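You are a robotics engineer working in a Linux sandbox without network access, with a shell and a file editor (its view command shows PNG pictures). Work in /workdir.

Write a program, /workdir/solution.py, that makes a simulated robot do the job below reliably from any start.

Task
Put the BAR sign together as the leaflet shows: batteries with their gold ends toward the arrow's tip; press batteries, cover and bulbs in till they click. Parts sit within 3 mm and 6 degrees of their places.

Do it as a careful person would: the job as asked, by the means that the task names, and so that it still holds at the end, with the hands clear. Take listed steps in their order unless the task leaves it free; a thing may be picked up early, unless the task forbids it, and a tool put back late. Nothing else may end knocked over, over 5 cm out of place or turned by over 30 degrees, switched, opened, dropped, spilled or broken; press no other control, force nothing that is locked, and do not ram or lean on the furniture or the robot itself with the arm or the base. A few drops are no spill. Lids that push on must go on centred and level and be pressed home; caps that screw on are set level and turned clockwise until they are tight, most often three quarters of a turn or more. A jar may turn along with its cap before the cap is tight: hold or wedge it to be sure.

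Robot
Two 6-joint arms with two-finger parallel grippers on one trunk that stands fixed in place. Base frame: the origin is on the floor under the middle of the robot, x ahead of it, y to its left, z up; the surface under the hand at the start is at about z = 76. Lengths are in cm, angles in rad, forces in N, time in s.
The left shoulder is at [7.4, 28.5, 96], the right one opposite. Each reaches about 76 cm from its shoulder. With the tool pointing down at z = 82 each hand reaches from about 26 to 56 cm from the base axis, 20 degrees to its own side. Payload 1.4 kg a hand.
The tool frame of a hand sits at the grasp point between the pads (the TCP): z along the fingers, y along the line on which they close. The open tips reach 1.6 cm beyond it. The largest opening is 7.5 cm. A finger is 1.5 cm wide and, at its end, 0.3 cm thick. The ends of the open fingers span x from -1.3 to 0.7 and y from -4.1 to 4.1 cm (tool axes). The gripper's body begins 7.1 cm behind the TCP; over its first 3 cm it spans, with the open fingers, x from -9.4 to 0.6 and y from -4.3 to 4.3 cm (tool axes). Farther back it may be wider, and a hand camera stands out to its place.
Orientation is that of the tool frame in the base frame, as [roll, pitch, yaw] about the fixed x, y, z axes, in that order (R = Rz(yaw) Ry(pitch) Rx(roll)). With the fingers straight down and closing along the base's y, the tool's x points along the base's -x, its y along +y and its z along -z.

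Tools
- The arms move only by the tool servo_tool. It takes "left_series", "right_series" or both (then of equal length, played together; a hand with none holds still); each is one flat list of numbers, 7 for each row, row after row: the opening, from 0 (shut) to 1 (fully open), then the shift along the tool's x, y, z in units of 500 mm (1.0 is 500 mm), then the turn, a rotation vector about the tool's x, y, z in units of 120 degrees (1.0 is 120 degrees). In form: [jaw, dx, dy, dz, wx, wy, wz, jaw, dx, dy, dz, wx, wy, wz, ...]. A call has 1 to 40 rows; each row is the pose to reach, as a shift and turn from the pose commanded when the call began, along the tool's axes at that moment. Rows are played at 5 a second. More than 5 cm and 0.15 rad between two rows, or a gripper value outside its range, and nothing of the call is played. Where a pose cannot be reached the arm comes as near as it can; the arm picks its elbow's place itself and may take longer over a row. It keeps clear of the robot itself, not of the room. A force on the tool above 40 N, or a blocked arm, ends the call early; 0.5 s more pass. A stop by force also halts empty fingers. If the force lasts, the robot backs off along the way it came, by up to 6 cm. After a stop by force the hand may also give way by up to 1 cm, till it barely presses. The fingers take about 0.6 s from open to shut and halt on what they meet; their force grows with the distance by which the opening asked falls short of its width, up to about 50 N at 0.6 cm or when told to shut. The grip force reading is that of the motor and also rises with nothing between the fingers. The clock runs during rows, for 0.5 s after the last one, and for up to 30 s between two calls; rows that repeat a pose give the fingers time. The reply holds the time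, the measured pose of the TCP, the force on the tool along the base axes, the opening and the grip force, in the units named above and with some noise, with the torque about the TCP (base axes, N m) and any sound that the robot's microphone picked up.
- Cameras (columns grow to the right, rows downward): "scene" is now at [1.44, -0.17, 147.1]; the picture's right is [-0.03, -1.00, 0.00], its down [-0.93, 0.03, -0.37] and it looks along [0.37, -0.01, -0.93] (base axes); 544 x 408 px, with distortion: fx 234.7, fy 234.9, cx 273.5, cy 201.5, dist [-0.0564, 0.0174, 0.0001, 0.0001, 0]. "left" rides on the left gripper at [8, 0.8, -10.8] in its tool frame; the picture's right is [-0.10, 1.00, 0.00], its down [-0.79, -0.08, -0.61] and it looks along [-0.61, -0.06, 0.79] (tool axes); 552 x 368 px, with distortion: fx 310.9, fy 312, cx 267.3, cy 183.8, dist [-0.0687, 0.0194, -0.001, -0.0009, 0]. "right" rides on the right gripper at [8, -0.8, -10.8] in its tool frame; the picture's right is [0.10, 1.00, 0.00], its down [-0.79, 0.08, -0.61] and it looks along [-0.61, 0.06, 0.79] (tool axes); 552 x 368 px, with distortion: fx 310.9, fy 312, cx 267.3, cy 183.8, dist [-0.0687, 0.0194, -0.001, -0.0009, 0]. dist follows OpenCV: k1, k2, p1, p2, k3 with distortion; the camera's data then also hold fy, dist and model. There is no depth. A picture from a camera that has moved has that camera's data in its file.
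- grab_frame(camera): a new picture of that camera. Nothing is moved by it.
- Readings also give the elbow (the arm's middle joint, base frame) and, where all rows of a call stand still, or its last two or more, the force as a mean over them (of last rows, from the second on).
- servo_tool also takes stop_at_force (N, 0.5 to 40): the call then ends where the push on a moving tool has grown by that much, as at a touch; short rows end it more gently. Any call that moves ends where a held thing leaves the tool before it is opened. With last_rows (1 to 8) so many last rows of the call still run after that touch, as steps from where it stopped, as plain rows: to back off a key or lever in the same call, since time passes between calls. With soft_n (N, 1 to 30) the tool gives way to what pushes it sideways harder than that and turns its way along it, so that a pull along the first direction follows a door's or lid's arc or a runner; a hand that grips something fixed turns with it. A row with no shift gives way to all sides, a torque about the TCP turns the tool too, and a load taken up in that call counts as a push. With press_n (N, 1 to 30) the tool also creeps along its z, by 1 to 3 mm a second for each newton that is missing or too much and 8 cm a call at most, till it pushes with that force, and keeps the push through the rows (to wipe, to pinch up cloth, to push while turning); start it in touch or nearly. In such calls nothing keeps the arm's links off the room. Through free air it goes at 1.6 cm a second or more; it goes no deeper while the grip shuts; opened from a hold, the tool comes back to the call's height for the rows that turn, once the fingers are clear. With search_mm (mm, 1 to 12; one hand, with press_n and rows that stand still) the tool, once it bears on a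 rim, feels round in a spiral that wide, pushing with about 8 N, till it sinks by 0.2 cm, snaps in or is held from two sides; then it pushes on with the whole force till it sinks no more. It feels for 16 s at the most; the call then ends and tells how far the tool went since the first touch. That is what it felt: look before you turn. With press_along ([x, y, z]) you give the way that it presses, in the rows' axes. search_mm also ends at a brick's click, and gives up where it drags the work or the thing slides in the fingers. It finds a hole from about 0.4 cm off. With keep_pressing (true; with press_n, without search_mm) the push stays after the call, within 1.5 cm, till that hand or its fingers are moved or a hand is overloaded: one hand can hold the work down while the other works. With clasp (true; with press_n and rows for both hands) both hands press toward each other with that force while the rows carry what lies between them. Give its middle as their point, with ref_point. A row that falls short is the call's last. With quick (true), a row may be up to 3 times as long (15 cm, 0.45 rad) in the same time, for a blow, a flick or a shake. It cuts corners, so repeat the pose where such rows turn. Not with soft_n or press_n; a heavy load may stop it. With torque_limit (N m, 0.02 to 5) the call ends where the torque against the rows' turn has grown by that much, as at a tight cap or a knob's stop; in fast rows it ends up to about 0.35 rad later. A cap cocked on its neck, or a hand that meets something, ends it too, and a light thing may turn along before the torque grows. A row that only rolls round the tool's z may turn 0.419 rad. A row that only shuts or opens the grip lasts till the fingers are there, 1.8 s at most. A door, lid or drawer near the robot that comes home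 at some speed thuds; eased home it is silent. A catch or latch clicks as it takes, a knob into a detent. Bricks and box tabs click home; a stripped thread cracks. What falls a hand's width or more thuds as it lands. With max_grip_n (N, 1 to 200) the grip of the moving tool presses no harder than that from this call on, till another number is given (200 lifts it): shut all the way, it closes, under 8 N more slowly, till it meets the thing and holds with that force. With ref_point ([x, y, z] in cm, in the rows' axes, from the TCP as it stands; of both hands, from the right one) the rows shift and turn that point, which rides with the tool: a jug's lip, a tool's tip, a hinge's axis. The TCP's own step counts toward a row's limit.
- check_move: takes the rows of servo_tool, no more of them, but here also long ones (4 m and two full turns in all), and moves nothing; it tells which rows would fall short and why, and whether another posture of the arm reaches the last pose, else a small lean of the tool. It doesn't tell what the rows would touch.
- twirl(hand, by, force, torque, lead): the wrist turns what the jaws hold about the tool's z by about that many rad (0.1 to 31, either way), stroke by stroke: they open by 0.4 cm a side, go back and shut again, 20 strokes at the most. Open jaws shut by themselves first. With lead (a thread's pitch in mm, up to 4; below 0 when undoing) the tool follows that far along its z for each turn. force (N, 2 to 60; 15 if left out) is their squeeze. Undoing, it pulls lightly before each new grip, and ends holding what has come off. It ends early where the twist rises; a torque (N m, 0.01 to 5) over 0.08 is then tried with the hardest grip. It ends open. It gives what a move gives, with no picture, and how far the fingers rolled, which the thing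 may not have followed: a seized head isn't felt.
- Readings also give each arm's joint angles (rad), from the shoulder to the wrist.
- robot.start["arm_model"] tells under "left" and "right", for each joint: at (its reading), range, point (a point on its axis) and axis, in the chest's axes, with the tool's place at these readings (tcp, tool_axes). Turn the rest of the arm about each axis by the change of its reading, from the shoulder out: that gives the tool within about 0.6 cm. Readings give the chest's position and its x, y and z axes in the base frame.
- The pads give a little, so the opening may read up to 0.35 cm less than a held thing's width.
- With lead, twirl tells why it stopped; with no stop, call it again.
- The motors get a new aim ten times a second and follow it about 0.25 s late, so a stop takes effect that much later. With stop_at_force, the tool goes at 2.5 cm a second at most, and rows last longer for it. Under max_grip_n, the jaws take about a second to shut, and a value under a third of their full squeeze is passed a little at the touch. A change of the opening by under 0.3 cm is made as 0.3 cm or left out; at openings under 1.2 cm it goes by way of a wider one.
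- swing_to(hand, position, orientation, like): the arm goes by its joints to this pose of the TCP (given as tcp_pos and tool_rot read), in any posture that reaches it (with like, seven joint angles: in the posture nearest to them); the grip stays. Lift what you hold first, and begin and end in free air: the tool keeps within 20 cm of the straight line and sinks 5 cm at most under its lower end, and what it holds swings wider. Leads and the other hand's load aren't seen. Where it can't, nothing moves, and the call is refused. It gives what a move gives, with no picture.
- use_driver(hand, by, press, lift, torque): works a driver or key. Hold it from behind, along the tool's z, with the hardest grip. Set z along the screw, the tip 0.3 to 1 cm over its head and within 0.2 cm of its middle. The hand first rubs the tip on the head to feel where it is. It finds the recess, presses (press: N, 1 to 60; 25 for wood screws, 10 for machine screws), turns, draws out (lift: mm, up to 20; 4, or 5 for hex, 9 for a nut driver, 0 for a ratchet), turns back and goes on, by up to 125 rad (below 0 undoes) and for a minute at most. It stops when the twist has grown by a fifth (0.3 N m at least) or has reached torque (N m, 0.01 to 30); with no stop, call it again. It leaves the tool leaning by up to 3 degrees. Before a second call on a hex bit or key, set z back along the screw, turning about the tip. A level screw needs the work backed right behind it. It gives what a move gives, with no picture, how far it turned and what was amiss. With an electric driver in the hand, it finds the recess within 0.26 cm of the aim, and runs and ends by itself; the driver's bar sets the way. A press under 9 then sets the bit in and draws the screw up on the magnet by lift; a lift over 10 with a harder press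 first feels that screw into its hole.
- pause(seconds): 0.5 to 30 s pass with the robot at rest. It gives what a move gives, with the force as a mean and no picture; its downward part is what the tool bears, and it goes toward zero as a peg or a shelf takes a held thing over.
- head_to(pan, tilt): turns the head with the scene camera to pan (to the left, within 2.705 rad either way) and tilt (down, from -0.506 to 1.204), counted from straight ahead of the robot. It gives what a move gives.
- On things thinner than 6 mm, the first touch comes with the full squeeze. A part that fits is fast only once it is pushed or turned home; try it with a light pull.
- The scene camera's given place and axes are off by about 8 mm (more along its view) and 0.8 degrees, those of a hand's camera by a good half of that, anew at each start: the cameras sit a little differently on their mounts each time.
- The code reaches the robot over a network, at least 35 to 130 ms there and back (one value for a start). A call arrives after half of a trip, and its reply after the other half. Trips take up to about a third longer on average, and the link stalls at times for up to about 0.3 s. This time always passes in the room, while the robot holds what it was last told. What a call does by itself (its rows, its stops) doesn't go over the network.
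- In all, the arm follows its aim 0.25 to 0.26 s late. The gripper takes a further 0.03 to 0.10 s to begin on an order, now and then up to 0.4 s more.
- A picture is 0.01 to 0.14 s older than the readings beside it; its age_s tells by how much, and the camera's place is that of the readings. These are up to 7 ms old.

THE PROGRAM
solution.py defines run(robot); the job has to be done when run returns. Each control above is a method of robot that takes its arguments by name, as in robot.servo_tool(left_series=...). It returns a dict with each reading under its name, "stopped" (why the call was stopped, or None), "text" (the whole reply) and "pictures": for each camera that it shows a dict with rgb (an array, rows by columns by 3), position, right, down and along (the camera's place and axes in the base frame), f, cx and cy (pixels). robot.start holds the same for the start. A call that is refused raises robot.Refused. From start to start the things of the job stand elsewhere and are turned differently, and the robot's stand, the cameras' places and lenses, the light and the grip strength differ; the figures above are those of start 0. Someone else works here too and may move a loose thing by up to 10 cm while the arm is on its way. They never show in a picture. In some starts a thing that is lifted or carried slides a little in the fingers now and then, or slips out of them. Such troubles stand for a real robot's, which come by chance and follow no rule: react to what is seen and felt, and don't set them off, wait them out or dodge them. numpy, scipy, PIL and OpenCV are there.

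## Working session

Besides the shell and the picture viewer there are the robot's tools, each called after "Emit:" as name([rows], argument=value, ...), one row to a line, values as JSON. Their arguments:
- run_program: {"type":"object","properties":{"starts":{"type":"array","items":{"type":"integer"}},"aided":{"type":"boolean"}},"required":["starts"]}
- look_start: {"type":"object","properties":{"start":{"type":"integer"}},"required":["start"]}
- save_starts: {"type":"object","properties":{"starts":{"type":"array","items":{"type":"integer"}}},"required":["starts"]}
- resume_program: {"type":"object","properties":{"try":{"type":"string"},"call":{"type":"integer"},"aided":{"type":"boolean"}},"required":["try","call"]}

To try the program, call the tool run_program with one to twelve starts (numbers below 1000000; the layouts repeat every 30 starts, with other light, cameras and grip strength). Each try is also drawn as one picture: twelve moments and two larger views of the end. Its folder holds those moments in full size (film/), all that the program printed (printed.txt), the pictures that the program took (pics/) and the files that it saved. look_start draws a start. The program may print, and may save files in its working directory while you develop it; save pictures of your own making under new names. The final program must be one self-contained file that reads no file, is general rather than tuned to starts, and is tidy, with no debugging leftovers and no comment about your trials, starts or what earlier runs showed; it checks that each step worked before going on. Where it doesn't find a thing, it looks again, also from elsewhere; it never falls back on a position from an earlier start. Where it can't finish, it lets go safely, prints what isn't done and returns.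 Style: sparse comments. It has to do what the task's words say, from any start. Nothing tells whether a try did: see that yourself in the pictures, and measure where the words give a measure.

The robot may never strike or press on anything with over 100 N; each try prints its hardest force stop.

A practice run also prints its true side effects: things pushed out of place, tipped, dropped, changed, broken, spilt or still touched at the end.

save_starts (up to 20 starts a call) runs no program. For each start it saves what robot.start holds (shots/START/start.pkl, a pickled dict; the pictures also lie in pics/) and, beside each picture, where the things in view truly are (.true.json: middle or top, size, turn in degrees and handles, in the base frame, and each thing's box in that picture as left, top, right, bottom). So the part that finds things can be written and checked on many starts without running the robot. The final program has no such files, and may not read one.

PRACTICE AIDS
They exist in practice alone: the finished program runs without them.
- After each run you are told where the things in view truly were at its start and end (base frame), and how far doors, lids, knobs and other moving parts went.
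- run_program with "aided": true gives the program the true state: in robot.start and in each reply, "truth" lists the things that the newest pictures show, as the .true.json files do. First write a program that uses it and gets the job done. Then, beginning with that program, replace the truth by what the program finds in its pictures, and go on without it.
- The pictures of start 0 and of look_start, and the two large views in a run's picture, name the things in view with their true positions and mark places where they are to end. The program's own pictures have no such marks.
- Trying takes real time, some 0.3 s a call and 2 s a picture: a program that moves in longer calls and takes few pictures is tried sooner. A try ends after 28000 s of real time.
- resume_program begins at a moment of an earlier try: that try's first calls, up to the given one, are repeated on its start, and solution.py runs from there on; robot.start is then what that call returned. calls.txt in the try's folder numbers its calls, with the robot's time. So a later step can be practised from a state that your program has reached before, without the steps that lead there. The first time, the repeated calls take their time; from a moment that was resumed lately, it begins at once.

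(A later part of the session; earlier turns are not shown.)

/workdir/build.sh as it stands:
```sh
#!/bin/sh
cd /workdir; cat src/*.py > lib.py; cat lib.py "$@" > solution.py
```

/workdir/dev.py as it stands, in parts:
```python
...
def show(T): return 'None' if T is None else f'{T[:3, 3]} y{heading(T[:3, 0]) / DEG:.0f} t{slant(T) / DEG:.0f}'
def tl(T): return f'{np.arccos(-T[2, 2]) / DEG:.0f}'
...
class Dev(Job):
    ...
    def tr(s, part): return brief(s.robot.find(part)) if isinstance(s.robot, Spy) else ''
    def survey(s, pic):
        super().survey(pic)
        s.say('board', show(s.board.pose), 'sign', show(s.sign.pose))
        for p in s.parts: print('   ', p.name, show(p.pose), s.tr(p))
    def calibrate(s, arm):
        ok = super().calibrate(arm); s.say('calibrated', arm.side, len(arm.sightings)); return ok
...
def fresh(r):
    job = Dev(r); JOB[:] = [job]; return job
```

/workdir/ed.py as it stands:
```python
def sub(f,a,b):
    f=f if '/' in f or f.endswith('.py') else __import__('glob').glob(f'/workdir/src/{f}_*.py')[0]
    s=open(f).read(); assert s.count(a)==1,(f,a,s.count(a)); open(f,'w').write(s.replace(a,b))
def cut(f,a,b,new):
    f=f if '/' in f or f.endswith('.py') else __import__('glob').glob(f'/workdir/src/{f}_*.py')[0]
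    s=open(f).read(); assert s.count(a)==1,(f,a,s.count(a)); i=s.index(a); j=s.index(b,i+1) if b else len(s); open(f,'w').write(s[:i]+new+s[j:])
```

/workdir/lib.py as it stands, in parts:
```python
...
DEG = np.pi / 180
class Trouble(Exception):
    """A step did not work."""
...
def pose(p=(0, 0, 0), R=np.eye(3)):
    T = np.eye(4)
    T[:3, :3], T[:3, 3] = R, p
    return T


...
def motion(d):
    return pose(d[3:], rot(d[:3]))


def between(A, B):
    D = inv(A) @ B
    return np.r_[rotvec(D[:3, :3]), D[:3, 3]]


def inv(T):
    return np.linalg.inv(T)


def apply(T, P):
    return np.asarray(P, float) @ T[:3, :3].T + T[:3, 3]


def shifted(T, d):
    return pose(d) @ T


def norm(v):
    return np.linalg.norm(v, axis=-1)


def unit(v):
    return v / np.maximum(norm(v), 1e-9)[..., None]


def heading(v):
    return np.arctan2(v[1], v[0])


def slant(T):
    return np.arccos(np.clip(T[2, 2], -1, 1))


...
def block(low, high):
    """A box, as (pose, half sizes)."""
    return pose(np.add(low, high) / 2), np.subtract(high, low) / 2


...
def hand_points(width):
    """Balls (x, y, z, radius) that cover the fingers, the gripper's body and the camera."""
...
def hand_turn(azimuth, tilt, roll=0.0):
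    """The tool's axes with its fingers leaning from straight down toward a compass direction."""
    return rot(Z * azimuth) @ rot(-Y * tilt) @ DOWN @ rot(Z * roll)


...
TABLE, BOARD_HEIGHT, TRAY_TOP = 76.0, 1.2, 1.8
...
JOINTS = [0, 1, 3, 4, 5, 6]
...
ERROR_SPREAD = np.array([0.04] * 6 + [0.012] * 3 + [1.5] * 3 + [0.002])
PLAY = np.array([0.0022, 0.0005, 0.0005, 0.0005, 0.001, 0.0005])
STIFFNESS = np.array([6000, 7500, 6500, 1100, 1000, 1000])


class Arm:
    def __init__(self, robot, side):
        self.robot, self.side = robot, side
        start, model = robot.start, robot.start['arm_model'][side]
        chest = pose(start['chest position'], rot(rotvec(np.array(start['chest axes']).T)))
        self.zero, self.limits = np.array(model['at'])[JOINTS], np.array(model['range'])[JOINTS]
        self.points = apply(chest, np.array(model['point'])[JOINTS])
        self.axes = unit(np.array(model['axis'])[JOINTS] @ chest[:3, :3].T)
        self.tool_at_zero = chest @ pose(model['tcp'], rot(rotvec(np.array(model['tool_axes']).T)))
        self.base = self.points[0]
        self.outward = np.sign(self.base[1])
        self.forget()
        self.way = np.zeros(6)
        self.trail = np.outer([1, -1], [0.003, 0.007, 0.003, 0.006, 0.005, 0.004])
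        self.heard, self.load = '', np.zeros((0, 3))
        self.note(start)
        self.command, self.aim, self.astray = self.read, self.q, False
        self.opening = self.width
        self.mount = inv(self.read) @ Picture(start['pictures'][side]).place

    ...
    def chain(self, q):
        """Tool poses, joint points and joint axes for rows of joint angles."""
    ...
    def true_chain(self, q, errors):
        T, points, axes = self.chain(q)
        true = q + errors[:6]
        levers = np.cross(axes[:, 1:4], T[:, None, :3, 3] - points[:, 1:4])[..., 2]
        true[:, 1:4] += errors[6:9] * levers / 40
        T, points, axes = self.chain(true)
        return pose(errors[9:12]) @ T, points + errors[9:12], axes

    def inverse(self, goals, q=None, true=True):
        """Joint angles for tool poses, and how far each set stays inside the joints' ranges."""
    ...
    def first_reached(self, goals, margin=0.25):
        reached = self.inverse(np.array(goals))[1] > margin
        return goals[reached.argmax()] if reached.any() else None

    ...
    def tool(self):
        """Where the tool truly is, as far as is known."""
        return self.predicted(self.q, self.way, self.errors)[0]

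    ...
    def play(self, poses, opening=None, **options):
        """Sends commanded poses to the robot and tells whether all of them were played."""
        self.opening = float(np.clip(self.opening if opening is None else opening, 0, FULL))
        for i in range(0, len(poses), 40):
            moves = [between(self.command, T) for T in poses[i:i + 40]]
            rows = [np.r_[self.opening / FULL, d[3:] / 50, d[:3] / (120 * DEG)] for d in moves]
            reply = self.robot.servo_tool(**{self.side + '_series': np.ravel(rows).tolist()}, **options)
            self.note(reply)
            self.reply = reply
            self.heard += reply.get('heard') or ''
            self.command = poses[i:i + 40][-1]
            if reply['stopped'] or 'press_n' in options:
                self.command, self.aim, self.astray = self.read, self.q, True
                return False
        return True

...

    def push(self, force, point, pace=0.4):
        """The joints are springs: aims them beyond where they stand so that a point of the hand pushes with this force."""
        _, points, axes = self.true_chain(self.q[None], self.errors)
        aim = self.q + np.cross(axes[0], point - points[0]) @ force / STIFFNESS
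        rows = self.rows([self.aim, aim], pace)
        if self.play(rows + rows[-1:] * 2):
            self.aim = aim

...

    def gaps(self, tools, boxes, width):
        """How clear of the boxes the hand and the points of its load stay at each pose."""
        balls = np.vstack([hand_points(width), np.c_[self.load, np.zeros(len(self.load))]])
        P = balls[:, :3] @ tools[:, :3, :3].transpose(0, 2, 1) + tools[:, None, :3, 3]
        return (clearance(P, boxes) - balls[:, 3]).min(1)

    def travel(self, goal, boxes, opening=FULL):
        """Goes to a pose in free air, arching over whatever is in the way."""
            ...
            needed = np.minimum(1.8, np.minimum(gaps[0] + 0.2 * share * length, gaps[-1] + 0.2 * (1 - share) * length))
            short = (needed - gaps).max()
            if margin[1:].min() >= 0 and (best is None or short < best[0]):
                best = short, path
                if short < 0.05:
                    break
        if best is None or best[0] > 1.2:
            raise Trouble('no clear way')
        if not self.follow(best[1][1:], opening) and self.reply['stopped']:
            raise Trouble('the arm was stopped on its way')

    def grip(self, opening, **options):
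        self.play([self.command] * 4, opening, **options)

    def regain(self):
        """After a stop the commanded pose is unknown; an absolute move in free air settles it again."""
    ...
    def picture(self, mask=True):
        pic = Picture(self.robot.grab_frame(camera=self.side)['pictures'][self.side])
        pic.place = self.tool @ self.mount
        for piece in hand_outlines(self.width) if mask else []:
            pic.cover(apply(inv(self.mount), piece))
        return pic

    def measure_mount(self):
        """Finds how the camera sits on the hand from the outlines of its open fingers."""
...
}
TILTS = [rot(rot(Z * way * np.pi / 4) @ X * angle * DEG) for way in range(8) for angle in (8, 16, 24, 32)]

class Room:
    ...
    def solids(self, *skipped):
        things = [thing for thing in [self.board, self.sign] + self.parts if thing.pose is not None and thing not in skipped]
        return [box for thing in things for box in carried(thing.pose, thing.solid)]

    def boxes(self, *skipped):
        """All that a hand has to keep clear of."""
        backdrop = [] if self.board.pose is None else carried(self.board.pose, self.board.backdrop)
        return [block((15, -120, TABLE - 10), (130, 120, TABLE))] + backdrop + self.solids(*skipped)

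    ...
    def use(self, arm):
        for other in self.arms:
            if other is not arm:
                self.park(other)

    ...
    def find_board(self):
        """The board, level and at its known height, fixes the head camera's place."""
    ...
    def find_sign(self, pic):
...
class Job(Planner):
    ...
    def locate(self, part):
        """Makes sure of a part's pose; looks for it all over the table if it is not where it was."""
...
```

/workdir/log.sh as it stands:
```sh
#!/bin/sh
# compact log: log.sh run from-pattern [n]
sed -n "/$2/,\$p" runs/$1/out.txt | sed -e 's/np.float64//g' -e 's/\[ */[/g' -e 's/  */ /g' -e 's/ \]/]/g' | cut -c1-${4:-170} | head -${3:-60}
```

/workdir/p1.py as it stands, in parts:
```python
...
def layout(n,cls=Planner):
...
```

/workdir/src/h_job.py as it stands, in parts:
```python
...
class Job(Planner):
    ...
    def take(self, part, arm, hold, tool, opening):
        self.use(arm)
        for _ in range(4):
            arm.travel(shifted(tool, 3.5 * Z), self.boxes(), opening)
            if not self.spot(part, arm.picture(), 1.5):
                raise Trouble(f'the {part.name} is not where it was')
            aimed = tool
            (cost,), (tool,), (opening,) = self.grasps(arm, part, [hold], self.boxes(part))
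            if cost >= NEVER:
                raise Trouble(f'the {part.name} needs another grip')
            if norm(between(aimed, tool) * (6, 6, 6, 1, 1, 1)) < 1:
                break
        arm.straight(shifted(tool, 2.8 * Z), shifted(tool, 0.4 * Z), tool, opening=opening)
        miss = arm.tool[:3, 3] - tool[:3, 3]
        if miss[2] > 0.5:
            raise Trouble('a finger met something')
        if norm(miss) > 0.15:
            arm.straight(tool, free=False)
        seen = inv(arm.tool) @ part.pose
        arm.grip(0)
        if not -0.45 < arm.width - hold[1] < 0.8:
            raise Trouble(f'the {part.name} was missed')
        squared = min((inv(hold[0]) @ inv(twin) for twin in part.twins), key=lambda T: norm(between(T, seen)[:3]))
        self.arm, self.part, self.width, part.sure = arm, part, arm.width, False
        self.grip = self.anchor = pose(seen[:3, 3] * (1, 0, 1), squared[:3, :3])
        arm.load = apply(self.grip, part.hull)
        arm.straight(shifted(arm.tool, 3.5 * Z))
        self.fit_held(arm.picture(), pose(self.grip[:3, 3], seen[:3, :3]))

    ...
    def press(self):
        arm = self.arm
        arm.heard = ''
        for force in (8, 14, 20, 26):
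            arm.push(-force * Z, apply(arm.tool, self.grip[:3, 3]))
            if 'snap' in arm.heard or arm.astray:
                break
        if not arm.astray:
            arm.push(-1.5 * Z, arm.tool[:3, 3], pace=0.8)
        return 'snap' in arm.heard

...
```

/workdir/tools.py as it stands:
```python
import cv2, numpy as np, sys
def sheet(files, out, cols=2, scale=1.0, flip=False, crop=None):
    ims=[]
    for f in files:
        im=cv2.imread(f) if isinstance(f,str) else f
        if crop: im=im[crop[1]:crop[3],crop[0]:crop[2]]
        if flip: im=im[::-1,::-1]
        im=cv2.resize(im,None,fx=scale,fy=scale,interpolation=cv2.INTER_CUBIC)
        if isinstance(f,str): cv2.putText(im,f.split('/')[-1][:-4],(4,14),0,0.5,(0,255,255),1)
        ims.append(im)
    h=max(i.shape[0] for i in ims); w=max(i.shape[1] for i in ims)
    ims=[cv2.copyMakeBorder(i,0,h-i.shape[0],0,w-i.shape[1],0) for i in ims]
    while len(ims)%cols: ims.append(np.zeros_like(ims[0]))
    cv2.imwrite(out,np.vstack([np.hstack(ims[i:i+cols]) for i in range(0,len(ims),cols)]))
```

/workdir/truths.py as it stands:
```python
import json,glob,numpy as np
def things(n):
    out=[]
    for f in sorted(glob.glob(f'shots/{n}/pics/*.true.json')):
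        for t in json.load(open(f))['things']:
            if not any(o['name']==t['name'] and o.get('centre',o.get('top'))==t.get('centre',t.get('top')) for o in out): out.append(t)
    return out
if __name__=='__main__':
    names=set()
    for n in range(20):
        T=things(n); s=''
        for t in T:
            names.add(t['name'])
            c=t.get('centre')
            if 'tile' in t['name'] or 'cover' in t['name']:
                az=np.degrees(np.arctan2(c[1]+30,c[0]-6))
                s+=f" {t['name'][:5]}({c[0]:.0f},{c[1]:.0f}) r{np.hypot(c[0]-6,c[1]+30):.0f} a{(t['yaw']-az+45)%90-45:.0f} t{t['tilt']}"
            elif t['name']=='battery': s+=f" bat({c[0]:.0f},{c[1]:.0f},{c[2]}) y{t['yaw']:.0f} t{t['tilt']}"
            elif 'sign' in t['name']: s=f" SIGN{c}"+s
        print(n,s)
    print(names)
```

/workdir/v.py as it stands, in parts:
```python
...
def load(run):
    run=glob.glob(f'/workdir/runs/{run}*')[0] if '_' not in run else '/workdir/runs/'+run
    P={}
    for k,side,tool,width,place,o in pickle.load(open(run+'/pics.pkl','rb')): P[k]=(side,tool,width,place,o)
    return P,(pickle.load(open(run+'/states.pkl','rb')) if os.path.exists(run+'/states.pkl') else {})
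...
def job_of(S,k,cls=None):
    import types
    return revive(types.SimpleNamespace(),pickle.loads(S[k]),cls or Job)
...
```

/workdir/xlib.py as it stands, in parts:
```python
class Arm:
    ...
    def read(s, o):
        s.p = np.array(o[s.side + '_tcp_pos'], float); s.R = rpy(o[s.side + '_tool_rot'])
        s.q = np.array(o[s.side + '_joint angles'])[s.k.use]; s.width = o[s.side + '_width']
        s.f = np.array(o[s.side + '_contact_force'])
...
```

```bash
cd /workdir && cat runs/020_start0/out.txt runs/020_start2/out.txt | sed -e 's/  */ /g' -e 's/\[ /[/g'
```

```text
posture [0.41 1.08 0.5 0.95 1.57 -0.01]
35 fast miss [-0.01 0.05 -0.11] sd [0.04 0.11 0.11] lag [-2.5 -13.9 -14.8 -12.5 -2.3 -2.3] sd [0.9 3.4 8.4 5.5 1.1 1.1]
35 fast miss [0.01 -0.12 0.06] sd [0.04 0.15 0.13] lag [-1.8 -9.1 -11. -10.2 -3.8 -2.6] sd [0.8 3.1 4.2 3.7 1.4 1.9]
35 eased miss [0.01 0.01 -0.01] sd [0.04 0.12 0.13] lag [-2.6 -14.1 -18.7 -15.4 -2.5 -3.5] sd [1.1 3.4 6. 3.6 2.6 2. ]
35 eased miss [0.01 0.09 0.06] sd [0.01 0.14 0.05] lag [-1.9 -8.7 -10.3 -9.3 -3.6 -2.4] sd [0.7 3.6 8.9 7.3 1.2 1.1]
35 slow miss [0.04 -0.03 -0.03] sd [0.05 0.14 0.11] lag [-2.2 -13.4 -16. -11.7 -3.8 -1.6] sd [0.9 2.1 6.2 3.7 2.7 1. ]
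35 slow miss [0.06 0.07 0.16] sd [0.04 0.16 0.11] lag [-1.7 -8.7 -13.4 -10.5 -4.4 -1.1] sd [0.6 3.2 8.2 6.8 1.9 2.2]
posture [0.31 0.82 0.89 1.16 1.58 0.04]
15 fast miss [-0. 0.05 -0.3 ] sd [0.05 0.06 0.15] lag [-3. 1. -6.6 -4.4 -3.4 -4.5] sd [0.8 3.8 4.3 2.8 2. 1.8]
15 fast miss [0.01 0.02 -0.12] sd [0.04 0.11 0.13] lag [-2.3 -2.5 -7.1 -5.6 -2.3 -2.6] sd [0.8 1.7 5.3 5.3 1.4 2.1]
15 eased miss [0.02 -0.01 -0.15] sd [0.06 0.11 0.16] lag [-2.2 -1.1 -8.4 -6.2 -2.7 -3.8] sd [1.3 2.1 6.3 4.4 2.2 2.5]
15 eased miss [-0.01 0.05 -0.14] sd [0.05 0.1 0.1 ] lag [-2.6 -1.9 -7.8 -6.9 -3.8 -3.9] sd [0.8 1.3 4.6 3.8 2.7 3.4]
15 slow miss [0.08 -0.06 0.24] sd [0.04 0.17 0.16] lag [-1.9 -4.7 -9.5 -7.3 -3.7 -2.9] sd [1.8 4.3 5.9 5.1 1.3 2.9]
15 slow miss [0. 0.04 -0.08] sd [0.04 0.06 0.11] lag [-2.5 -3.6 -7.2 -6.4 -3.4 -4.2] sd [0.9 1.7 2.9 2.1 1.7 2.3]
posture [0.66 0.75 1.03 1.36 1.57 0.05]
0 fast miss [0.07 -0. -0.07] sd [0.05 0.11 0.13] lag [-3.3 -3.3 -7.4 -3.8 -2.6 -3.1] sd [1. 2.6 4.4 3.3 1.6 2. ]
0 fast miss [0.07 0.02 -0.04] sd [0.05 0.07 0.07] lag [-2.2 -4. -7.7 -4.7 -3.3 -3.5] sd [1. 2.4 5.2 4. 0.9 1.1]
0 eased miss [0.08 -0.04 -0.11] sd [0.02 0.12 0.06] lag [-1.5 -1. -9.7 -5.1 -2.9 -1.9] sd [0.8 3.5 5.1 4.8 1. 2.6]
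0 eased miss [0.09 0.05 -0.07] sd [0.06 0.09 0.08] lag [-2.4 -1. -11.3 -6.9 -3.2 -2.5] sd [1.2 2.1 4.8 3.8 1.6 2.4]
0 slow miss [0.09 -0.02 -0.08] sd [0.04 0.11 0.07] lag [-1.5 -1.9 -9.6 -4.9 -2.5 -4. ] sd [0.9 1.9 4.2 3.1 1. 1.9]
0 slow miss [0.11 0.03 -0.02] sd [0.04 0.1 0.04] lag [-2.2 -1.3 -12.7 -7.8 -3. -2.8] sd [0.9 1.7 2.3 2.4 1.1 2.4]
posture [0.41 1.07 0.53 0.95 1.57 -0.01]
35 fast miss [0.03 0.03 0.28] sd [0.08 0.19 0.32] lag [-2.4 -1.8 -3.7 -4.3 -3.4 -2.2] sd [2. 8.2 15. 9.1 2.1 3.1]
35 fast miss [-0.03 -0.02 0.06] sd [0.07 0.15 0.19] lag [-2.6 -7.9 -2.8 -5.2 -3.7 -2.8] sd [1. 4.5 13.2 9.5 2.6 2.1]
35 eased miss [0.04 0.07 0.4 ] sd [0.06 0.12 0.21] lag [-2.4 -1.6 -7.7 -7.6 -2.3 -1.6] sd [1.3 4.1 10.6 7.3 2.2 1.5]
35 eased miss [-0.03 -0.03 0.04] sd [0.06 0.11 0.24] lag [-2.9 -6. -0.5 -3. -2.7 -2.8] sd [0.7 5.2 8.2 5.4 1.4 1.2]
35 slow miss [0.05 0.09 0.19] sd [0.07 0.19 0.22] lag [-1.1 -5.9 -8.2 -6.1 -3. -2.7] sd [1.7 4. 9.3 6.2 2.2 1.8]
35 slow miss [0.06 -0.13 0.11] sd [0.04 0.08 0.28] lag [-1.8 -1.2 -10.2 -7.3 -4.1 -1.9] sd [1.3 2.9 9.5 8. 2.8 1.7]
posture [0.31 0.81 0.92 1.15 1.58 0.04]
15 fast miss [0.09 0.08 -0.13] sd [0.15 0.08 0.17] lag [-2.9 -0.8 -9.8 -4.8 -3.1 -3.5] sd [0.6 6.5 14.3 8. 1.8 2.5]
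15 fast miss [0.02 0.1 -0.08] sd [0.08 0.12 0.07] lag [-2. -4.1 -5.8 -4.5 -2.5 -1.3] sd [1. 4.2 9.1 6.3 2.5 1.5]
15 eased miss [0.06 0.02 -0.04] sd [0.05 0.14 0.07] lag [-2.6 -2.6 -10.1 -6.8 -1.9 -2.7] sd [0.7 3.2 5.3 3.6 1.9 1.4]
15 eased miss [0.08 -0.05 -0.06] sd [0.05 0.15 0.08] lag [-2.2 -0.6 -13. -8.2 -1.1 -1.1] sd [1.1 3.3 4.1 2.6 1.5 2.5]
15 slow miss [0.2 -0.02 0.44] sd [0.11 0.1 0.18] lag [-2.2 -5.5 -18.4 -11.5 -3.1 -2.8] sd [1.2 4.3 9.4 5.3 2.1 1.4]
15 slow miss [0.08 -0.02 -0. ] sd [0.05 0.14 0.07] lag [-2.1 -5. -7.3 -3.7 -3.3 -2.4] sd [0.8 4. 8.3 5.6 2. 2.2]
posture [0.66 0.74 1.06 1.35 1.57 0.05]
0 fast miss [0.07 0.05 -0.08] sd [0.09 0.12 0.12] lag [-2.9 -5. -4.4 -1. -3. -3.2] sd [2.4 4.4 5.5 3.2 1.2 2.9]
0 fast miss [0.09 -0.02 -0.02] sd [0.1 0.06 0.02] lag [-3.4 -4. -8.6 -4.7 -2.9 -2.2] sd [0.7 3.5 6.4 3.4 1.5 3.3]
0 eased miss [0.03 0.08 -0.06] sd [0.04 0.12 0.07] lag [-3.2 -3.7 -6.9 -5.3 -2.1 -2.6] sd [2.1 3.6 5.4 3.8 1.1 2.3]
0 eased miss [0.06 -0.05 -0.07] sd [0.05 0.06 0.05] lag [-3.3 -2.2 -9.3 -6. -2.7 -1.7] sd [1.4 3.4 6.1 3.8 1.9 1.9]
0 slow miss [0.02 0.17 -0.02] sd [0.04 0.11 0.07] lag [-0.8 -5.5 -5.6 -5.1 -2.5 -2.1] sd [2.1 2.5 2.2 1.6 1.2 3.5]
0 slow miss [-0.02 -0.04 -0.01] sd [0.05 0.05 0.05] lag [-3.9 -6.2 -4.6 -5.2 -3.5 -4.7] sd [0.6 2.8 3.5 2.8 2.1 1.3]
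```

```bash
cd /workdir && cat > t14.py <<'E'
from v import *
import collections
for run in sorted(glob.glob('runs/01[789]_*')):
    if not os.path.exists(run+'/log.pkl'): continue
    L=pickle.load(open(run+'/log.pkl','rb')); seen=0
    for n,name,kw,o in L:
        t=o.get('text','')
        if 'short' in t or 'body' in t or 'reach' in t:
            side='left' if 'left_series' in kw else 'right'
            if seen<2: print(run,n,name,o.get('stopped'),o[side+'_tcp_pos'],o[side+'_tool_rot'],o[side+'_joint angles'],'\n   ',[l for l in t.split('\n') if 'short' in l or 'body' in l or 'reach' in l], [k for k in o if k not in L[0][3]])
            seen+=1
    print(run,seen, collections.Counter(o.get('heard') for n,name,kw,o in L), collections.Counter(name for n,name,kw,o in L if o.get('heard')))
print(L[0][3].keys())
print([o for n,name,kw,o in L if name=='grab_frame'][0])
E
python3 t14.py | cut -c1-900
```

```text
runs/017_start0 0 Counter({None: 201, 'snap': 3}) Counter({'servo_tool': 3})
runs/017_start2 0 Counter({None: 48}) Counter()
runs/018_start0 0 Counter({None: 348, 'snap': 3}) Counter({'servo_tool': 3})
runs/018_start2 0 Counter({None: 425, 'snap': 3}) Counter({'servo_tool': 3})
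runs/018_start3 0 Counter({None: 164}) Counter()
runs/019_start0 0 Counter({None: 560, 'snap': 11}) Counter({'servo_tool': 11})
runs/019_start12 286 servo_tool None [29.23, 2.56, 81.45] [-3.116, 0.527, -2.888] [0.984, 0.391, 0.0, 2.063, 0.471, 2.056, 1.176] 
    ["left hand out of reach, approached as far as the arm can: row 2 (row 2: the arm would meet the robot's body; short by 1.6 cm and 0.0 rad)"] ['t', 'left_tcp_pos', 'left_tool_rot', 'left_contact_force', 'left_ft_torque', 'left_width', 'left_gripper_force', 'left_joint angles', 'left_elbow', 'left hand out of reach, approached as far as the arm can', 'right_tcp_pos', 'right_tool_rot', 'right_contact_force', 'right_ft_torque', 'right_width', 'right_gripper_force', 'right_joint angles', 'right_elbow', "left joints allow a turn about the tool's z of", 'chest position', 'chest axes', 'head pan, tilt']
runs/019_start12 290 servo_tool None [28.78, 2.59, 81.8] [-3.126, 0.534, -2.894] [1.0, 0.38, 0.0, 2.061, 0.497, 2.07, 1.194] 
    ["left hand out of reach, approached as far as the arm can: row 2 (row 2: the arm would meet the robot's body; short by 0.3 cm and 0.0 rad)"] ['t', 'left_tcp_pos', 'left_tool_rot', 'left_contact_force', 'left_ft_torque', 'left_width', 'left_gripper_force', 'left_joint angles', 'left_elbow', 'left hand out of reach, approached as far as the arm can', 'right_tcp_pos', 'right_tool_rot', 'right_contact_force', 'right_ft_torque', 'right_width', 'right_gripper_force', 'right_joint angles', 'right_elbow', "left joints allow a turn about the tool's z of", 'chest position', 'chest axes', 'head pan, tilt']
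runs/019_start12 2 Counter({None: 314, 'snap': 4}) Counter({'servo_tool': 4})
runs/019_start2 0 Counter({None: 509, 'snap': 10}) Counter({'servo_tool': 10})
dict_keys(['stopped', 'text', 'taken'])
{'stopped': None, 'text': 'taken', 'taken': ''}
```

```bash
cd /workdir && cat > t14.py <<'E'
from v import *
L=pickle.load(open('runs/019_start12/log.pkl','rb'))
print(L[285][3]['text'])
S=pickle.load(open('runs/019_start12/states.pkl','rb')); j=job_of(S,min(S)); a=j.arms[0]
print(a.limits, a.points, a.axes, a.zero)
for n,name,kw,o in L[280:292]:
    if 'left_series' in kw:
        q=np.array(o['left_joint angles'])[JOINTS]; T,p,ax=a.chain(q[None]); T=T[0]
        H=hand_points(7.5); P=apply(T,H[:,:3]); r=norm(P[:,:2])-H[:,3]; i=r.argmin()
        print(n,len(kw['left_series'])//7,T[:3,3],'wrist',p[0,3:].round(1).tolist(),'nearest',P[i],r[i],'short' in o['text'])
E
python3 t14.py | cut -c1-400; ./log.sh 019_start12 '^27[0-9] ' 16
```

```text
t: 537.0
left_tcp_pos: [29.23, 2.56, 81.45]
left_tool_rot: [-3.116, 0.527, -2.888]
left_contact_force: [-0.3, -2.3, 0.7]
left_ft_torque: [0.07, 0.0, 0.06]
left_width: 4.08
left_gripper_force: 0.1
left_joint angles: [0.984, 0.391, 0.0, 2.063, 0.471, 2.056, 1.176]
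left_elbow: [12.7, 19.98, 120.39]
left hand out of reach, approached as far as the arm can: row 2 (row 2: the arm would meet the robot's body; short by 1.6 cm and 0.0 rad)
right_tcp_pos: [18.23, -47.66, 99.05]
right_tool_rot: [-3.14, -0.005, 3.056]
right_contact_force: [0.6, -1.2, 1.3]
right_ft_torque: [-0.05, -0.02, 0.04]
right_width: 7.52
right_gripper_force: 0.1
right_joint angles: [-0.824, -0.099, 0.0, 1.88, 1.365, 1.576, -0.738]
right_elbow: [5.61, -29.49, 122.29]
left joints allow a turn about the tool's z of: [2.793, -0.873]
chest position: [-0.02, 0.01, 96.01]
chest axes: [[1.0, 0.0, 0.0], [0.0, 1.0, 0.0], [0.0, 0.0, 1.0]]
head pan, tilt: [0.002, 0.948]
[[-2.58  3.02]
 [-1.54  2.06]
 [ 0.03  3.05]
 [-1.54  1.54]
 [ 0.03  3.11]
 [-2.06  2.06]] [[  5.99  30.01  91.92]
 [  7.45  28.64  96.01]
 [ 12.41  23.99 121.52]
 [ 30.78   6.79 123.38]
 [ 33.69   4.06 116.01]
 [ 30.83   6.75 112.45]] [[ 0.    0.   -1.  ]
 [ 0.68  0.73  0.  ]
 [ 0.68  0.73  0.  ]
 [ 0.68  0.73  0.  ]
 [ 0.73 -0.68  0.01]
 [-0.01  0.    1.  ]] [0.75 0.26 1.48 1.4  1.57 0.75]
282 24 [28.45  3.83 88.51] wrist [[27.9, 4.2, 112.9], [31.4, 0.1, 106.5], [29.4, 2.5, 102.2]] nearest [20.73 11.25 97.97] 21.833721650966183 False
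284 19 [28.72  2.28 82.74] wrist [[23.1, 2.7, 106.5], [26.0, -1.8, 100.1], [25.7, 1.8, 96.2]] nearest [15.67  0.12 88.13] 13.915673578734394 False
286 4 [29.23  2.54 81.48] wrist [[23.8, 3.2, 105.3], [26.8, -1.4, 98.9], [26.5, 2.2, 95.0]] nearest [16.27  0.39 87.08] 14.522208335887758 True
287 4 [29.23  2.62 86.56] wrist [[23.9, 3.1, 110.4], [26.9, -1.4, 104.0], [26.5, 2.2, 100.1]] nearest [16.27  0.46 92.17] 14.527343796899114 False
288 4 [29.03  2.53 84.7 ] wrist [[23.7, 3.0, 108.5], [26.7, -1.5, 102.1], [26.3, 2.1, 98.2]] nearest [16.08  0.31 90.32] 14.335076262314612 False
290 4 [28.79  2.55 81.87] wrist [[23.4, 2.9, 105.7], [26.3, -1.6, 99.2], [25.9, 2.1, 95.4]] nearest [15.8   0.31 87.37] 14.048866661019606 True
291 4 [28.78  2.51 87.65] wrist [[23.3, 2.9, 111.4], [26.2, -1.6, 105.0], [25.9, 2.0, 101.1]] nearest [15.76  0.31 93.11] 14.01666845205521 False
292 4 [28.88  2.86 85.22] wrist [[23.4, 3.2, 109.0], [26.3, -1.3, 102.6], [26.0, 2.3, 98.7]] nearest [15.86  0.62 90.67] 14.126750349169013 False
273 held 35/0.83 d[-0.08 0.01 0.] [0.1 -1.1 0.] w2.4 at [-0.22 0.01 0.52]
273 set down
275 held 29/0.69 d[0.07 -0.02 -0.12] [-0.3 0.3 -0.] w2.4 at [-0.15 -0. 0.4]
280 spot white bulb nofit T[29.5, 3.2, 78.0] y-60 t0
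280 ADVANCE white bulb [10.2 0.] t 517 real 587
283 spot white bulb 55/0.89 [30.63 2.7 78.83] y-1 t1 T[29.5, 3.2, 78.0] y-60 t0
283 plan white bulb ((2.7), 'left', 'tilt', '30', 'open', (4.1))
285 spot white bulb 69/0.99 [30.83 2.89 78.96] y-9 t1 T[29.5, 3.2, 78.0] y-60 t0
Trying again: a finger met something.
287 ADVANCE white bulb [10.2 0.] t 538 real 602
287 plan white bulb ((2.7), 'left', 'tilt', '29', 'open', (4.1))
289 spot white bulb 67/0.96 [30.68 2.84 78.99] y-3 t1 T[29.5, 3.2, 78.0] y-60 t0
Trying again: a finger met something.
291 ADVANCE white bulb [10.2 0.] t 543 real 606
291 plan white bulb ((2.7), 'left', 'tilt', '30', 'open', (4.1))
293 spot white bulb 65/0.96 [30.62 2.85 79.02] y-12 t1 T[29.5, 3.2, 78.0] y-60 t0
```

```bash
cd /workdir && cat > t15.py <<'E'
from p1 import *
for n in range(20):
    room=layout(n); s=f'{n:2d} B{room.board.pose[:2,3]}'
    for p in room.parts[2:6]:
        a=room.arms[1]; d=p.pose[:3,3]-a.base; b=apply(inv(room.board.pose),p.pose[:3,3])
        s+=f' | {p.name[-1]} b({b[0]:.0f},{b[1]:.0f}) r{norm(d[:2]):.0f} y{((heading(p.pose[:3,0])-heading(d))/DEG+90)%180-90:.0f}'+(f' t{slant(p.pose)/DEG:.0f}' if slant(p.pose)>.05 else '')
    print(s)
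E
python3 t15.py
```

```text
 0 B[55.5 -5.5] | r b(36,10) r61 y20 | B b(30,-0) r50 y-90 | A b(22,0) r50 y-71 | R b(14,7) r57 y88
 1 B[60.5 -0.5] | r b(33,16) r71 y88 t16 | B b(18,4) r59 y67 | A b(14,12) r68 y81 | R b(32,3) r58 y-71
 2 B[55.5 -5.5] | r b(35,14) r65 y-70 | B b(26,1) r51 y-88 | A b(18,7) r57 y52 | R b(36,2) r53 y52
 3 B[60.5 -0.5] | r b(39,10) r65 y-69 t18 | B b(23,3) r58 y-21 | A b(23,10) r65 y77 | R b(30,11) r65 y10
 4 B[55.5 -5.5] | r b(34,16) r66 y68 t16 | B b(15,2) r52 y-77 | A b(25,3) r52 y89 | R b(38,2) r53 y8
 5 B[ 60.5 -10.5] | r b(39,10) r67 y13 t21 | B b(23,11) r65 y6 | A b(17,2) r56 y-26 | R b(34,1) r58 y-75
 6 B[55.5 -5.5] | r b(37,15) r66 y-11 t16 | B b(26,1) r51 y-88 | A b(18,6) r56 y28 | R b(33,-0) r50 y-83
 7 B[ 60.5 -10.5] | r b(32,11) r66 y-80 | B b(23,10) r65 y-15 | A b(14,6) r61 y-47 | R b(26,0) r55 y-27
 8 B[ 60.5 -10.5] | r b(34,16) r72 y-84 t18 | B b(15,11) r66 y57 | A b(20,2) r56 y-82 | R b(39,5) r62 y45 t19
 9 B[ 60.5 -10.5] | r b(30,10) r65 y45 | B b(36,0) r58 y-68 | A b(20,10) r65 y-89 | R b(19,3) r58 y-4
10 B[60.5 -0.5] | r b(26,10) r64 y67 | B b(29,0) r55 y35 | A b(17,6) r61 y62 | R b(36,1) r56 y-78
11 B[60.5 -0.5] | r b(26,9) r64 y-20 | B b(32,0) r55 y-64 | A b(17,10) r66 y-18 | R b(40,2) r58 y-10 t17
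12 B[60.5 -0.5] | r b(35,13) r68 y83 | B b(16,1) r57 y38 | A b(15,11) r67 y-33 | R b(38,4) r59 y12
13 B[55.5 -5.5] | r b(36,10) r60 y5 | B b(14,3) r54 y-59 | A b(26,12) r61 y-87 | R b(39,-10) r43 y-70 t29
14 B[ 60.5 -10.5] | r b(32,11) r66 y-80 | B b(24,0) r55 y-66 | A b(14,0) r55 y60 | R b(40,-5) r54 y-79 t22
15 B[60.5 -0.5] | r b(34,11) r66 y61 | B b(14,1) r58 y-42 | A b(19,11) r66 y-61 | R b(34,2) r57 y-74
16 B[60.5 -0.5] | r b(36,14) r69 y9 t14 | B b(22,2) r57 y83 | A b(13,4) r61 y39 | R b(31,2) r56 y57
17 B[55.5 -5.5] | r b(38,8) r59 y-85 | B b(26,1) r51 y-88 | A b(21,10) r59 y-22 | R b(15,2) r52 y33
18 B[60.5 -0.5] | r b(33,16) r70 y-57 t15 | B b(37,2) r57 y59 | A b(18,9) r65 y-5 | R b(19,0) r56 y-47
19 B[60.5 -0.5] | r b(32,14) r69 y-83 | B b(22,1) r56 y58 | A b(17,10) r66 y-30 | R b(34,1) r56 y-85
```

```bash
cd /workdir && (python3 p1.py 6 0 1 2 3 4 5 6 7 8 9 > o1.txt & python3 p1.py 6 10 11 12 13 14 15 16 17 18 19 > o2.txt; wait); cat o1.txt o2.txt
```

```text
0 baty:L14>6(5) baty:L10>10(5) covr:R35(9)_L15>15(2) tilB:R15(8)_L15>15(3) tilA:R15(10)_L20>20(4) tilR:R30(11)_L20>20(5) 8
1 baty:L12>18(9) baty:L10>13(6) covr:NONE tilB:R30(10)_L25>25(3) tilA:R50(19)_L25>25(5) tilR:R30(12)_L30>30(5) 8
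2 baty:L10>12(6) baty:L10>10(5) covr:R45(10)_L15>15(2) tilB:R15(8)_L15>15(3) tilA:R35(10)_L20>20(4) tilR:R25(11)_L20>20(5) 8
3 baty:L10>18(10) baty:L10>13(6) covr:R56(10)_L25>25(3) tilB:R30(10)_L25>25(3) tilA:NONE tilR:NONE 5
4 baty:L10>12(5) baty:L10>10(5) covr:NONE tilB:R20(8)_L15>15(3) tilA:R20(10)_L20>20(4) tilR:R20(11)_L20>20(5) 8
5 baty:L10>18(10) baty:L0>9(8) covr:R52(14)_L25>25(3) tilB:NONE tilA:R30(12)_L30>30(6) tilR:R30(14)_L35>35(8) 11
6 baty:L10>12(5) baty:L10>10(5) covr:R44(13)_L15>15(2) tilB:R15(8)_L15>15(3) tilA:R25(11)_L20>20(4) tilR:R15(10)_L20>20(5) 8
7 baty:L20>25(12) baty:L0>9(6) covr:NONE tilB:R35(19)_L30>30(4) tilA:R50(13)_L30>30(6) tilR:R25(15)_L35>35(8) 11
8 baty:L14>15(9) baty:L0>9(6) covr:NONE tilB:R50(12)_L30>30(4) tilA:R30(12)_L30>30(6) tilR:R34(19)_L35>35(8) 11
9 baty:L0>15(10) baty:L0>9(6) covr:R50(18)_L25>25(3) tilB:R30(10)_L30>30(4) tilA:R35(21)_L30>30(6) tilR:R30(15)_L35>35(8) 11
10 baty:L10>18(10) baty:L10>13(6) covr:NONE tilB:R25(10)_L25>25(3) tilA:R45(12)_L25>25(5) tilR:R30(12)_L30>30(5) 9
11 baty:L10>18(10) baty:L10>13(6) covr:R35(16)_L25>25(3) tilB:R25(9)_L25>25(3) tilA:NONE tilR:R30(13)_L30>30(6) 8
12 baty:L13>18(10) baty:L10>13(6) covr:R50(12)_L25>25(3) tilB:R30(10)_L25>25(3) tilA:R50(16)_L25>25(5) tilR:R35(13)_L30>30(6) 10
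13 baty:L10>12(6) baty:L10>10(5) covr:R30(10)_L15>15(2) tilB:R25(9)_L15>15(3) tilA:R35(11)_L20>20(4) tilR:R4(11)_L20>20(5) 8
14 baty:L10>18(10) baty:L10>13(7) covr:NONE tilB:R25(10)_L30>30(4) tilA:R25(12)_L30>30(6) tilR:R36(15)_L35>35(8) 12
15 baty:L10>18(10) baty:L10>13(6) covr:R50(13)_L25>25(3) tilB:R35(10)_L25>25(3) tilA:R50(14)_L25>25(5) tilR:R30(12)_L30>30(5) 10
16 baty:L10>18(10) baty:L10>13(6) covr:R52(15)_L25>25(3) tilB:R30(9)_L25>25(3) tilA:R45(13)_L25>25(5) tilR:R30(12)_L30>30(5) 10
17 baty:L0>6(8) baty:L10>10(5) covr:R30(9)_L15>15(2) tilB:R15(8)_L15>15(3) tilA:R30(12)_L20>20(4) tilR:R25(11)_L20>20(5) 9
18 baty:L10>18(10) baty:L10>13(6) covr:NONE tilB:R30(9)_L25>25(3) tilA:R35(18)_L25>25(5) tilR:R30(12)_L30>30(5) 9
19 baty:L10>18(10) baty:L10>13(6) covr:R45(18)_L25>25(3) tilB:R30(9)_L25>25(3) tilA:R45(18)_L25>25(5) tilR:R25(12)_L30>30(5) 11
```

```bash
cd /workdir
python3 - <<'E'
from ed import *
sub('e',"""PLAY = np.array([0.0022, 0.0005, 0.0005, 0.0005, 0.001, 0.0005])
""","""PLAY = np.array([0.0022, 0.0005, 0.0005, 0.0005, 0.001, 0.0005])
TRAIL = np.array([0.0024, 0.006, 0.004, 0.004, 0.0034, 0.0032])
""")
sub('e',"""        self.trail = np.outer([1, -1], [0.003, 0.007, 0.003, 0.006, 0.005, 0.004])
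""","")
sub('e',"""            self.reply = reply
""","")
sub('e',"""            if reply['stopped'] or 'press_n' in options:""","""            if reply['stopped'] or 'out of reach' in reply['text']:""")
cut('e',"    def push(self, force","    def gaps(",'''    def strain(self, q, force):
        """The joints are springs: how far beyond q they have to be aimed for the tool to push with this force."""
        T, points, axes = self.true_chain(q[None], self.errors)
        return np.cross(axes[0], T[0, :3, 3] + T[0, :3, :3] @ self.fulcrum - points[0]) @ force / STIFFNESS

    def push(self, force, pace=0.4):
        aim = self.q + self.strain(self.q, force)
        rows = self.rows([self.aim, aim], pace)
        if self.play(rows + rows[-1:] * 2):
            self.aim = aim

    def follow(self, path, opening=None, force=np.zeros(3)):
        """Moves through joint angles, leading each joint by as much as friction makes it trail."""
        play = PLAY + np.eye(6)[0] * self.errors[12]
        last, way, aims = self.q - play * self.way, self.way, [self.aim]
        for q in path:
            way = np.where(np.abs(q - last) > 4e-4, np.sign(q - last), way)
            aims.append(q + (play + TRAIL) * way + self.strain(q, force))
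            last = q
        rows = self.rows(aims)
        self.way = way
        if not self.play(rows + rows[-1:], opening):
            raise Trouble(f'the {self.side} arm was stopped')
        self.aim = aims[-1]

    def straight(self, *goals, step=2.5, **options):
        """Moves the tool along straight lines, and waits where the way turns back so as not to cut the corner."""
        self.regain()
        tools, before = [], np.zeros(3)
        for start, goal in zip((self.tool,) + goals, goals):
            d, shift = between(start, goal), goal[:3, 3] - start[:3, 3]
            n = int(max(norm(d[3:]) / step, norm(d[:3]) / 0.09)) + 1
            tools += [start] * 3 * int(shift @ before < 0) + [start @ motion(d * (i + 1) / n) for i in range(n)]
            before = shift
        path, margin = self.inverse(np.array(tools), self.q)
        if margin.min() < 0:
            raise Trouble('a pose is out of reach')
        self.follow(path, **options)

''')
sub('e',"""        if not self.follow(best[1][1:], opening) and self.reply['stopped']:
            raise Trouble('the arm was stopped on its way')
""","""        self.follow(best[1][1:], opening)
""")
sub('e',"""        self.heard, self.load = '', np.zeros((0, 3))""","""        self.heard, self.load, self.fulcrum = '', np.zeros((0, 3)), np.zeros(3)""")
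s=open('src/h_job.py').read().replace(', free=False','').replace("arm.push(-force * Z, apply(arm.tool, self.grip[:3, 3]))","arm.push(-force * Z)").replace("arm.push(-1.5 * Z, arm.tool[:3, 3], pace=0.8)","arm.push(-1.5 * Z, pace=0.8)"); open('src/h_job.py','w').write(s)
sub('f',"""        return [block((15, -120, TABLE - 10), (130, 120, TABLE))] + backdrop + self.solids(*skipped)""",
"""        return [TABLE_TOP, TRUNK] + backdrop + self.solids(*skipped)""")
sub('f',"""TILTS = [""","""TABLE_TOP, TRUNK = block((15, -120, TABLE - 10), (130, 120, TABLE)), block((-15, -11, 60), (16.5, 11, 125))
TILTS = [""")
E
cat > t16.py <<'E'
from p1 import *
room=layout(0); a=room.arms[1]
for roll in (0,45,90):
  s=f'roll {roll}:'
  for tilt in (40,45,50,55,60,65,70):
    R=hand_turn(0,tilt*DEG,roll*DEG); H=hand_points(0); P=H[:,:3]@R.T; tip=P[(H[:,2]>1.5)]; low=tip[tip[:,2].argmin()]
    rs=np.arange(55,80,.25); T=np.array([pose(np.array([a.base[0]+r,a.base[1],79.3])-low,R) for r in rs]); m=a.inverse(T)[1]
    s+=f' t{tilt} r{rs[m>.03].max():.1f}/{rs[m>.1].max():.1f} c{(P[:,2]-H[:,3]-low[2])[H[:,2]<-5].min()+2.08:.1f}'
  print(s)
E
./build.sh; python3 t16.py
```

```text
roll 0: t40 r65.8/65.5 c5.3 t45 r67.8/67.5 c4.1 t50 r69.8/69.5 c2.8 t55 r71.5/71.2 c1.5 t60 r73.0/72.8 c0.1 t65 r74.5/74.2 c-1.2 t70 r75.8/75.5 c-2.5
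roll 45: t40 r66.8/66.5 c6.4 t45 r68.8/68.5 c5.4 t50 r70.5/70.2 c4.2 t55 r72.2/72.0 c3.0 t60 r73.8/73.5 c1.7 t65 r75.0/74.8 c0.5 t70 r76.0/75.8 c-0.8
roll 90: t40 r69.5/69.2 c5.9 t45 r71.2/71.0 c5.4 t50 r72.8/72.5 c4.6 t55 r74.2/73.8 c3.8 t60 r75.2/75.0 c2.9 t65 r76.2/76.0 c2.1 t70 r76.8/76.5 c1.2
```

```bash
cd /workdir && cat > x.py <<'E'
def main(r):
    job = fresh(r); r.loud = False
    arm = job.arms[1]; arm.measure_mount()
    pic = job.find_board(); job.find_sign(pic); job.survey(pic); job.calibrate(arm)
    far = sorted(job.parts[2:6], key=lambda p: -norm(p.pose[:2, 3] - arm.base[:2]))[:2]
    for part in job.parts[2:6]: job.locate(part)
    for part, force in zip(far, (4, 4)):
      for roll in (90, 0):
        way = unit((part.pose[:3, 3] - arm.base) * (1, 1, 0)); az = heading(way)
        spot = apply(part.pose, Z * part.half[2] - 1.2 * unit((way @ part.pose[:3, :3]) * (1, 1, 0)))
        goals = []
        for tilt in range(25, 61, 5):
            R = hand_turn(az, tilt * DEG, roll * DEG); H = hand_points(0); P = H[H[:, 2] > 1.5, :3] @ R.T
            goals.append(pose(spot - P[P[:, 2] < P[:, 2].min() + .02].mean(0), R))
        G = arm.first_reached(goals, 0.15)
        if G is None: print('no reach', roll); continue
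        print('DRAG', part.name, roll, 'tilt', tl(G), show(part.pose), job.tr(part))
        r.loud = True
        arm.travel(shifted(G, 3 * Z - 2 * way), job.boxes(), 0)
        arm.straight(shifted(G, 0.8 * Z), G, opening=0); arm.picture()
        arm.straight(G, shifted(G, -0.1 * way), force=-force * Z)
        arm.straight(shifted(arm.tool, -2 * way), force=-force * Z, step=0.4); arm.picture(); print(job.tr(part))
        arm.straight(shifted(arm.tool, -1.5 * way), force=-force * Z, step=0.4); arm.picture(); print(job.tr(part))
        arm.straight(shifted(arm.tool, 4 * Z - 1 * way))
        r.loud = False
        part.pose = shifted(part.pose, -2 * way); part.sure = False
        job.locate(part)
    job.use(None)
E
./build.sh dev.py x.py
```

```text
(no output)
```

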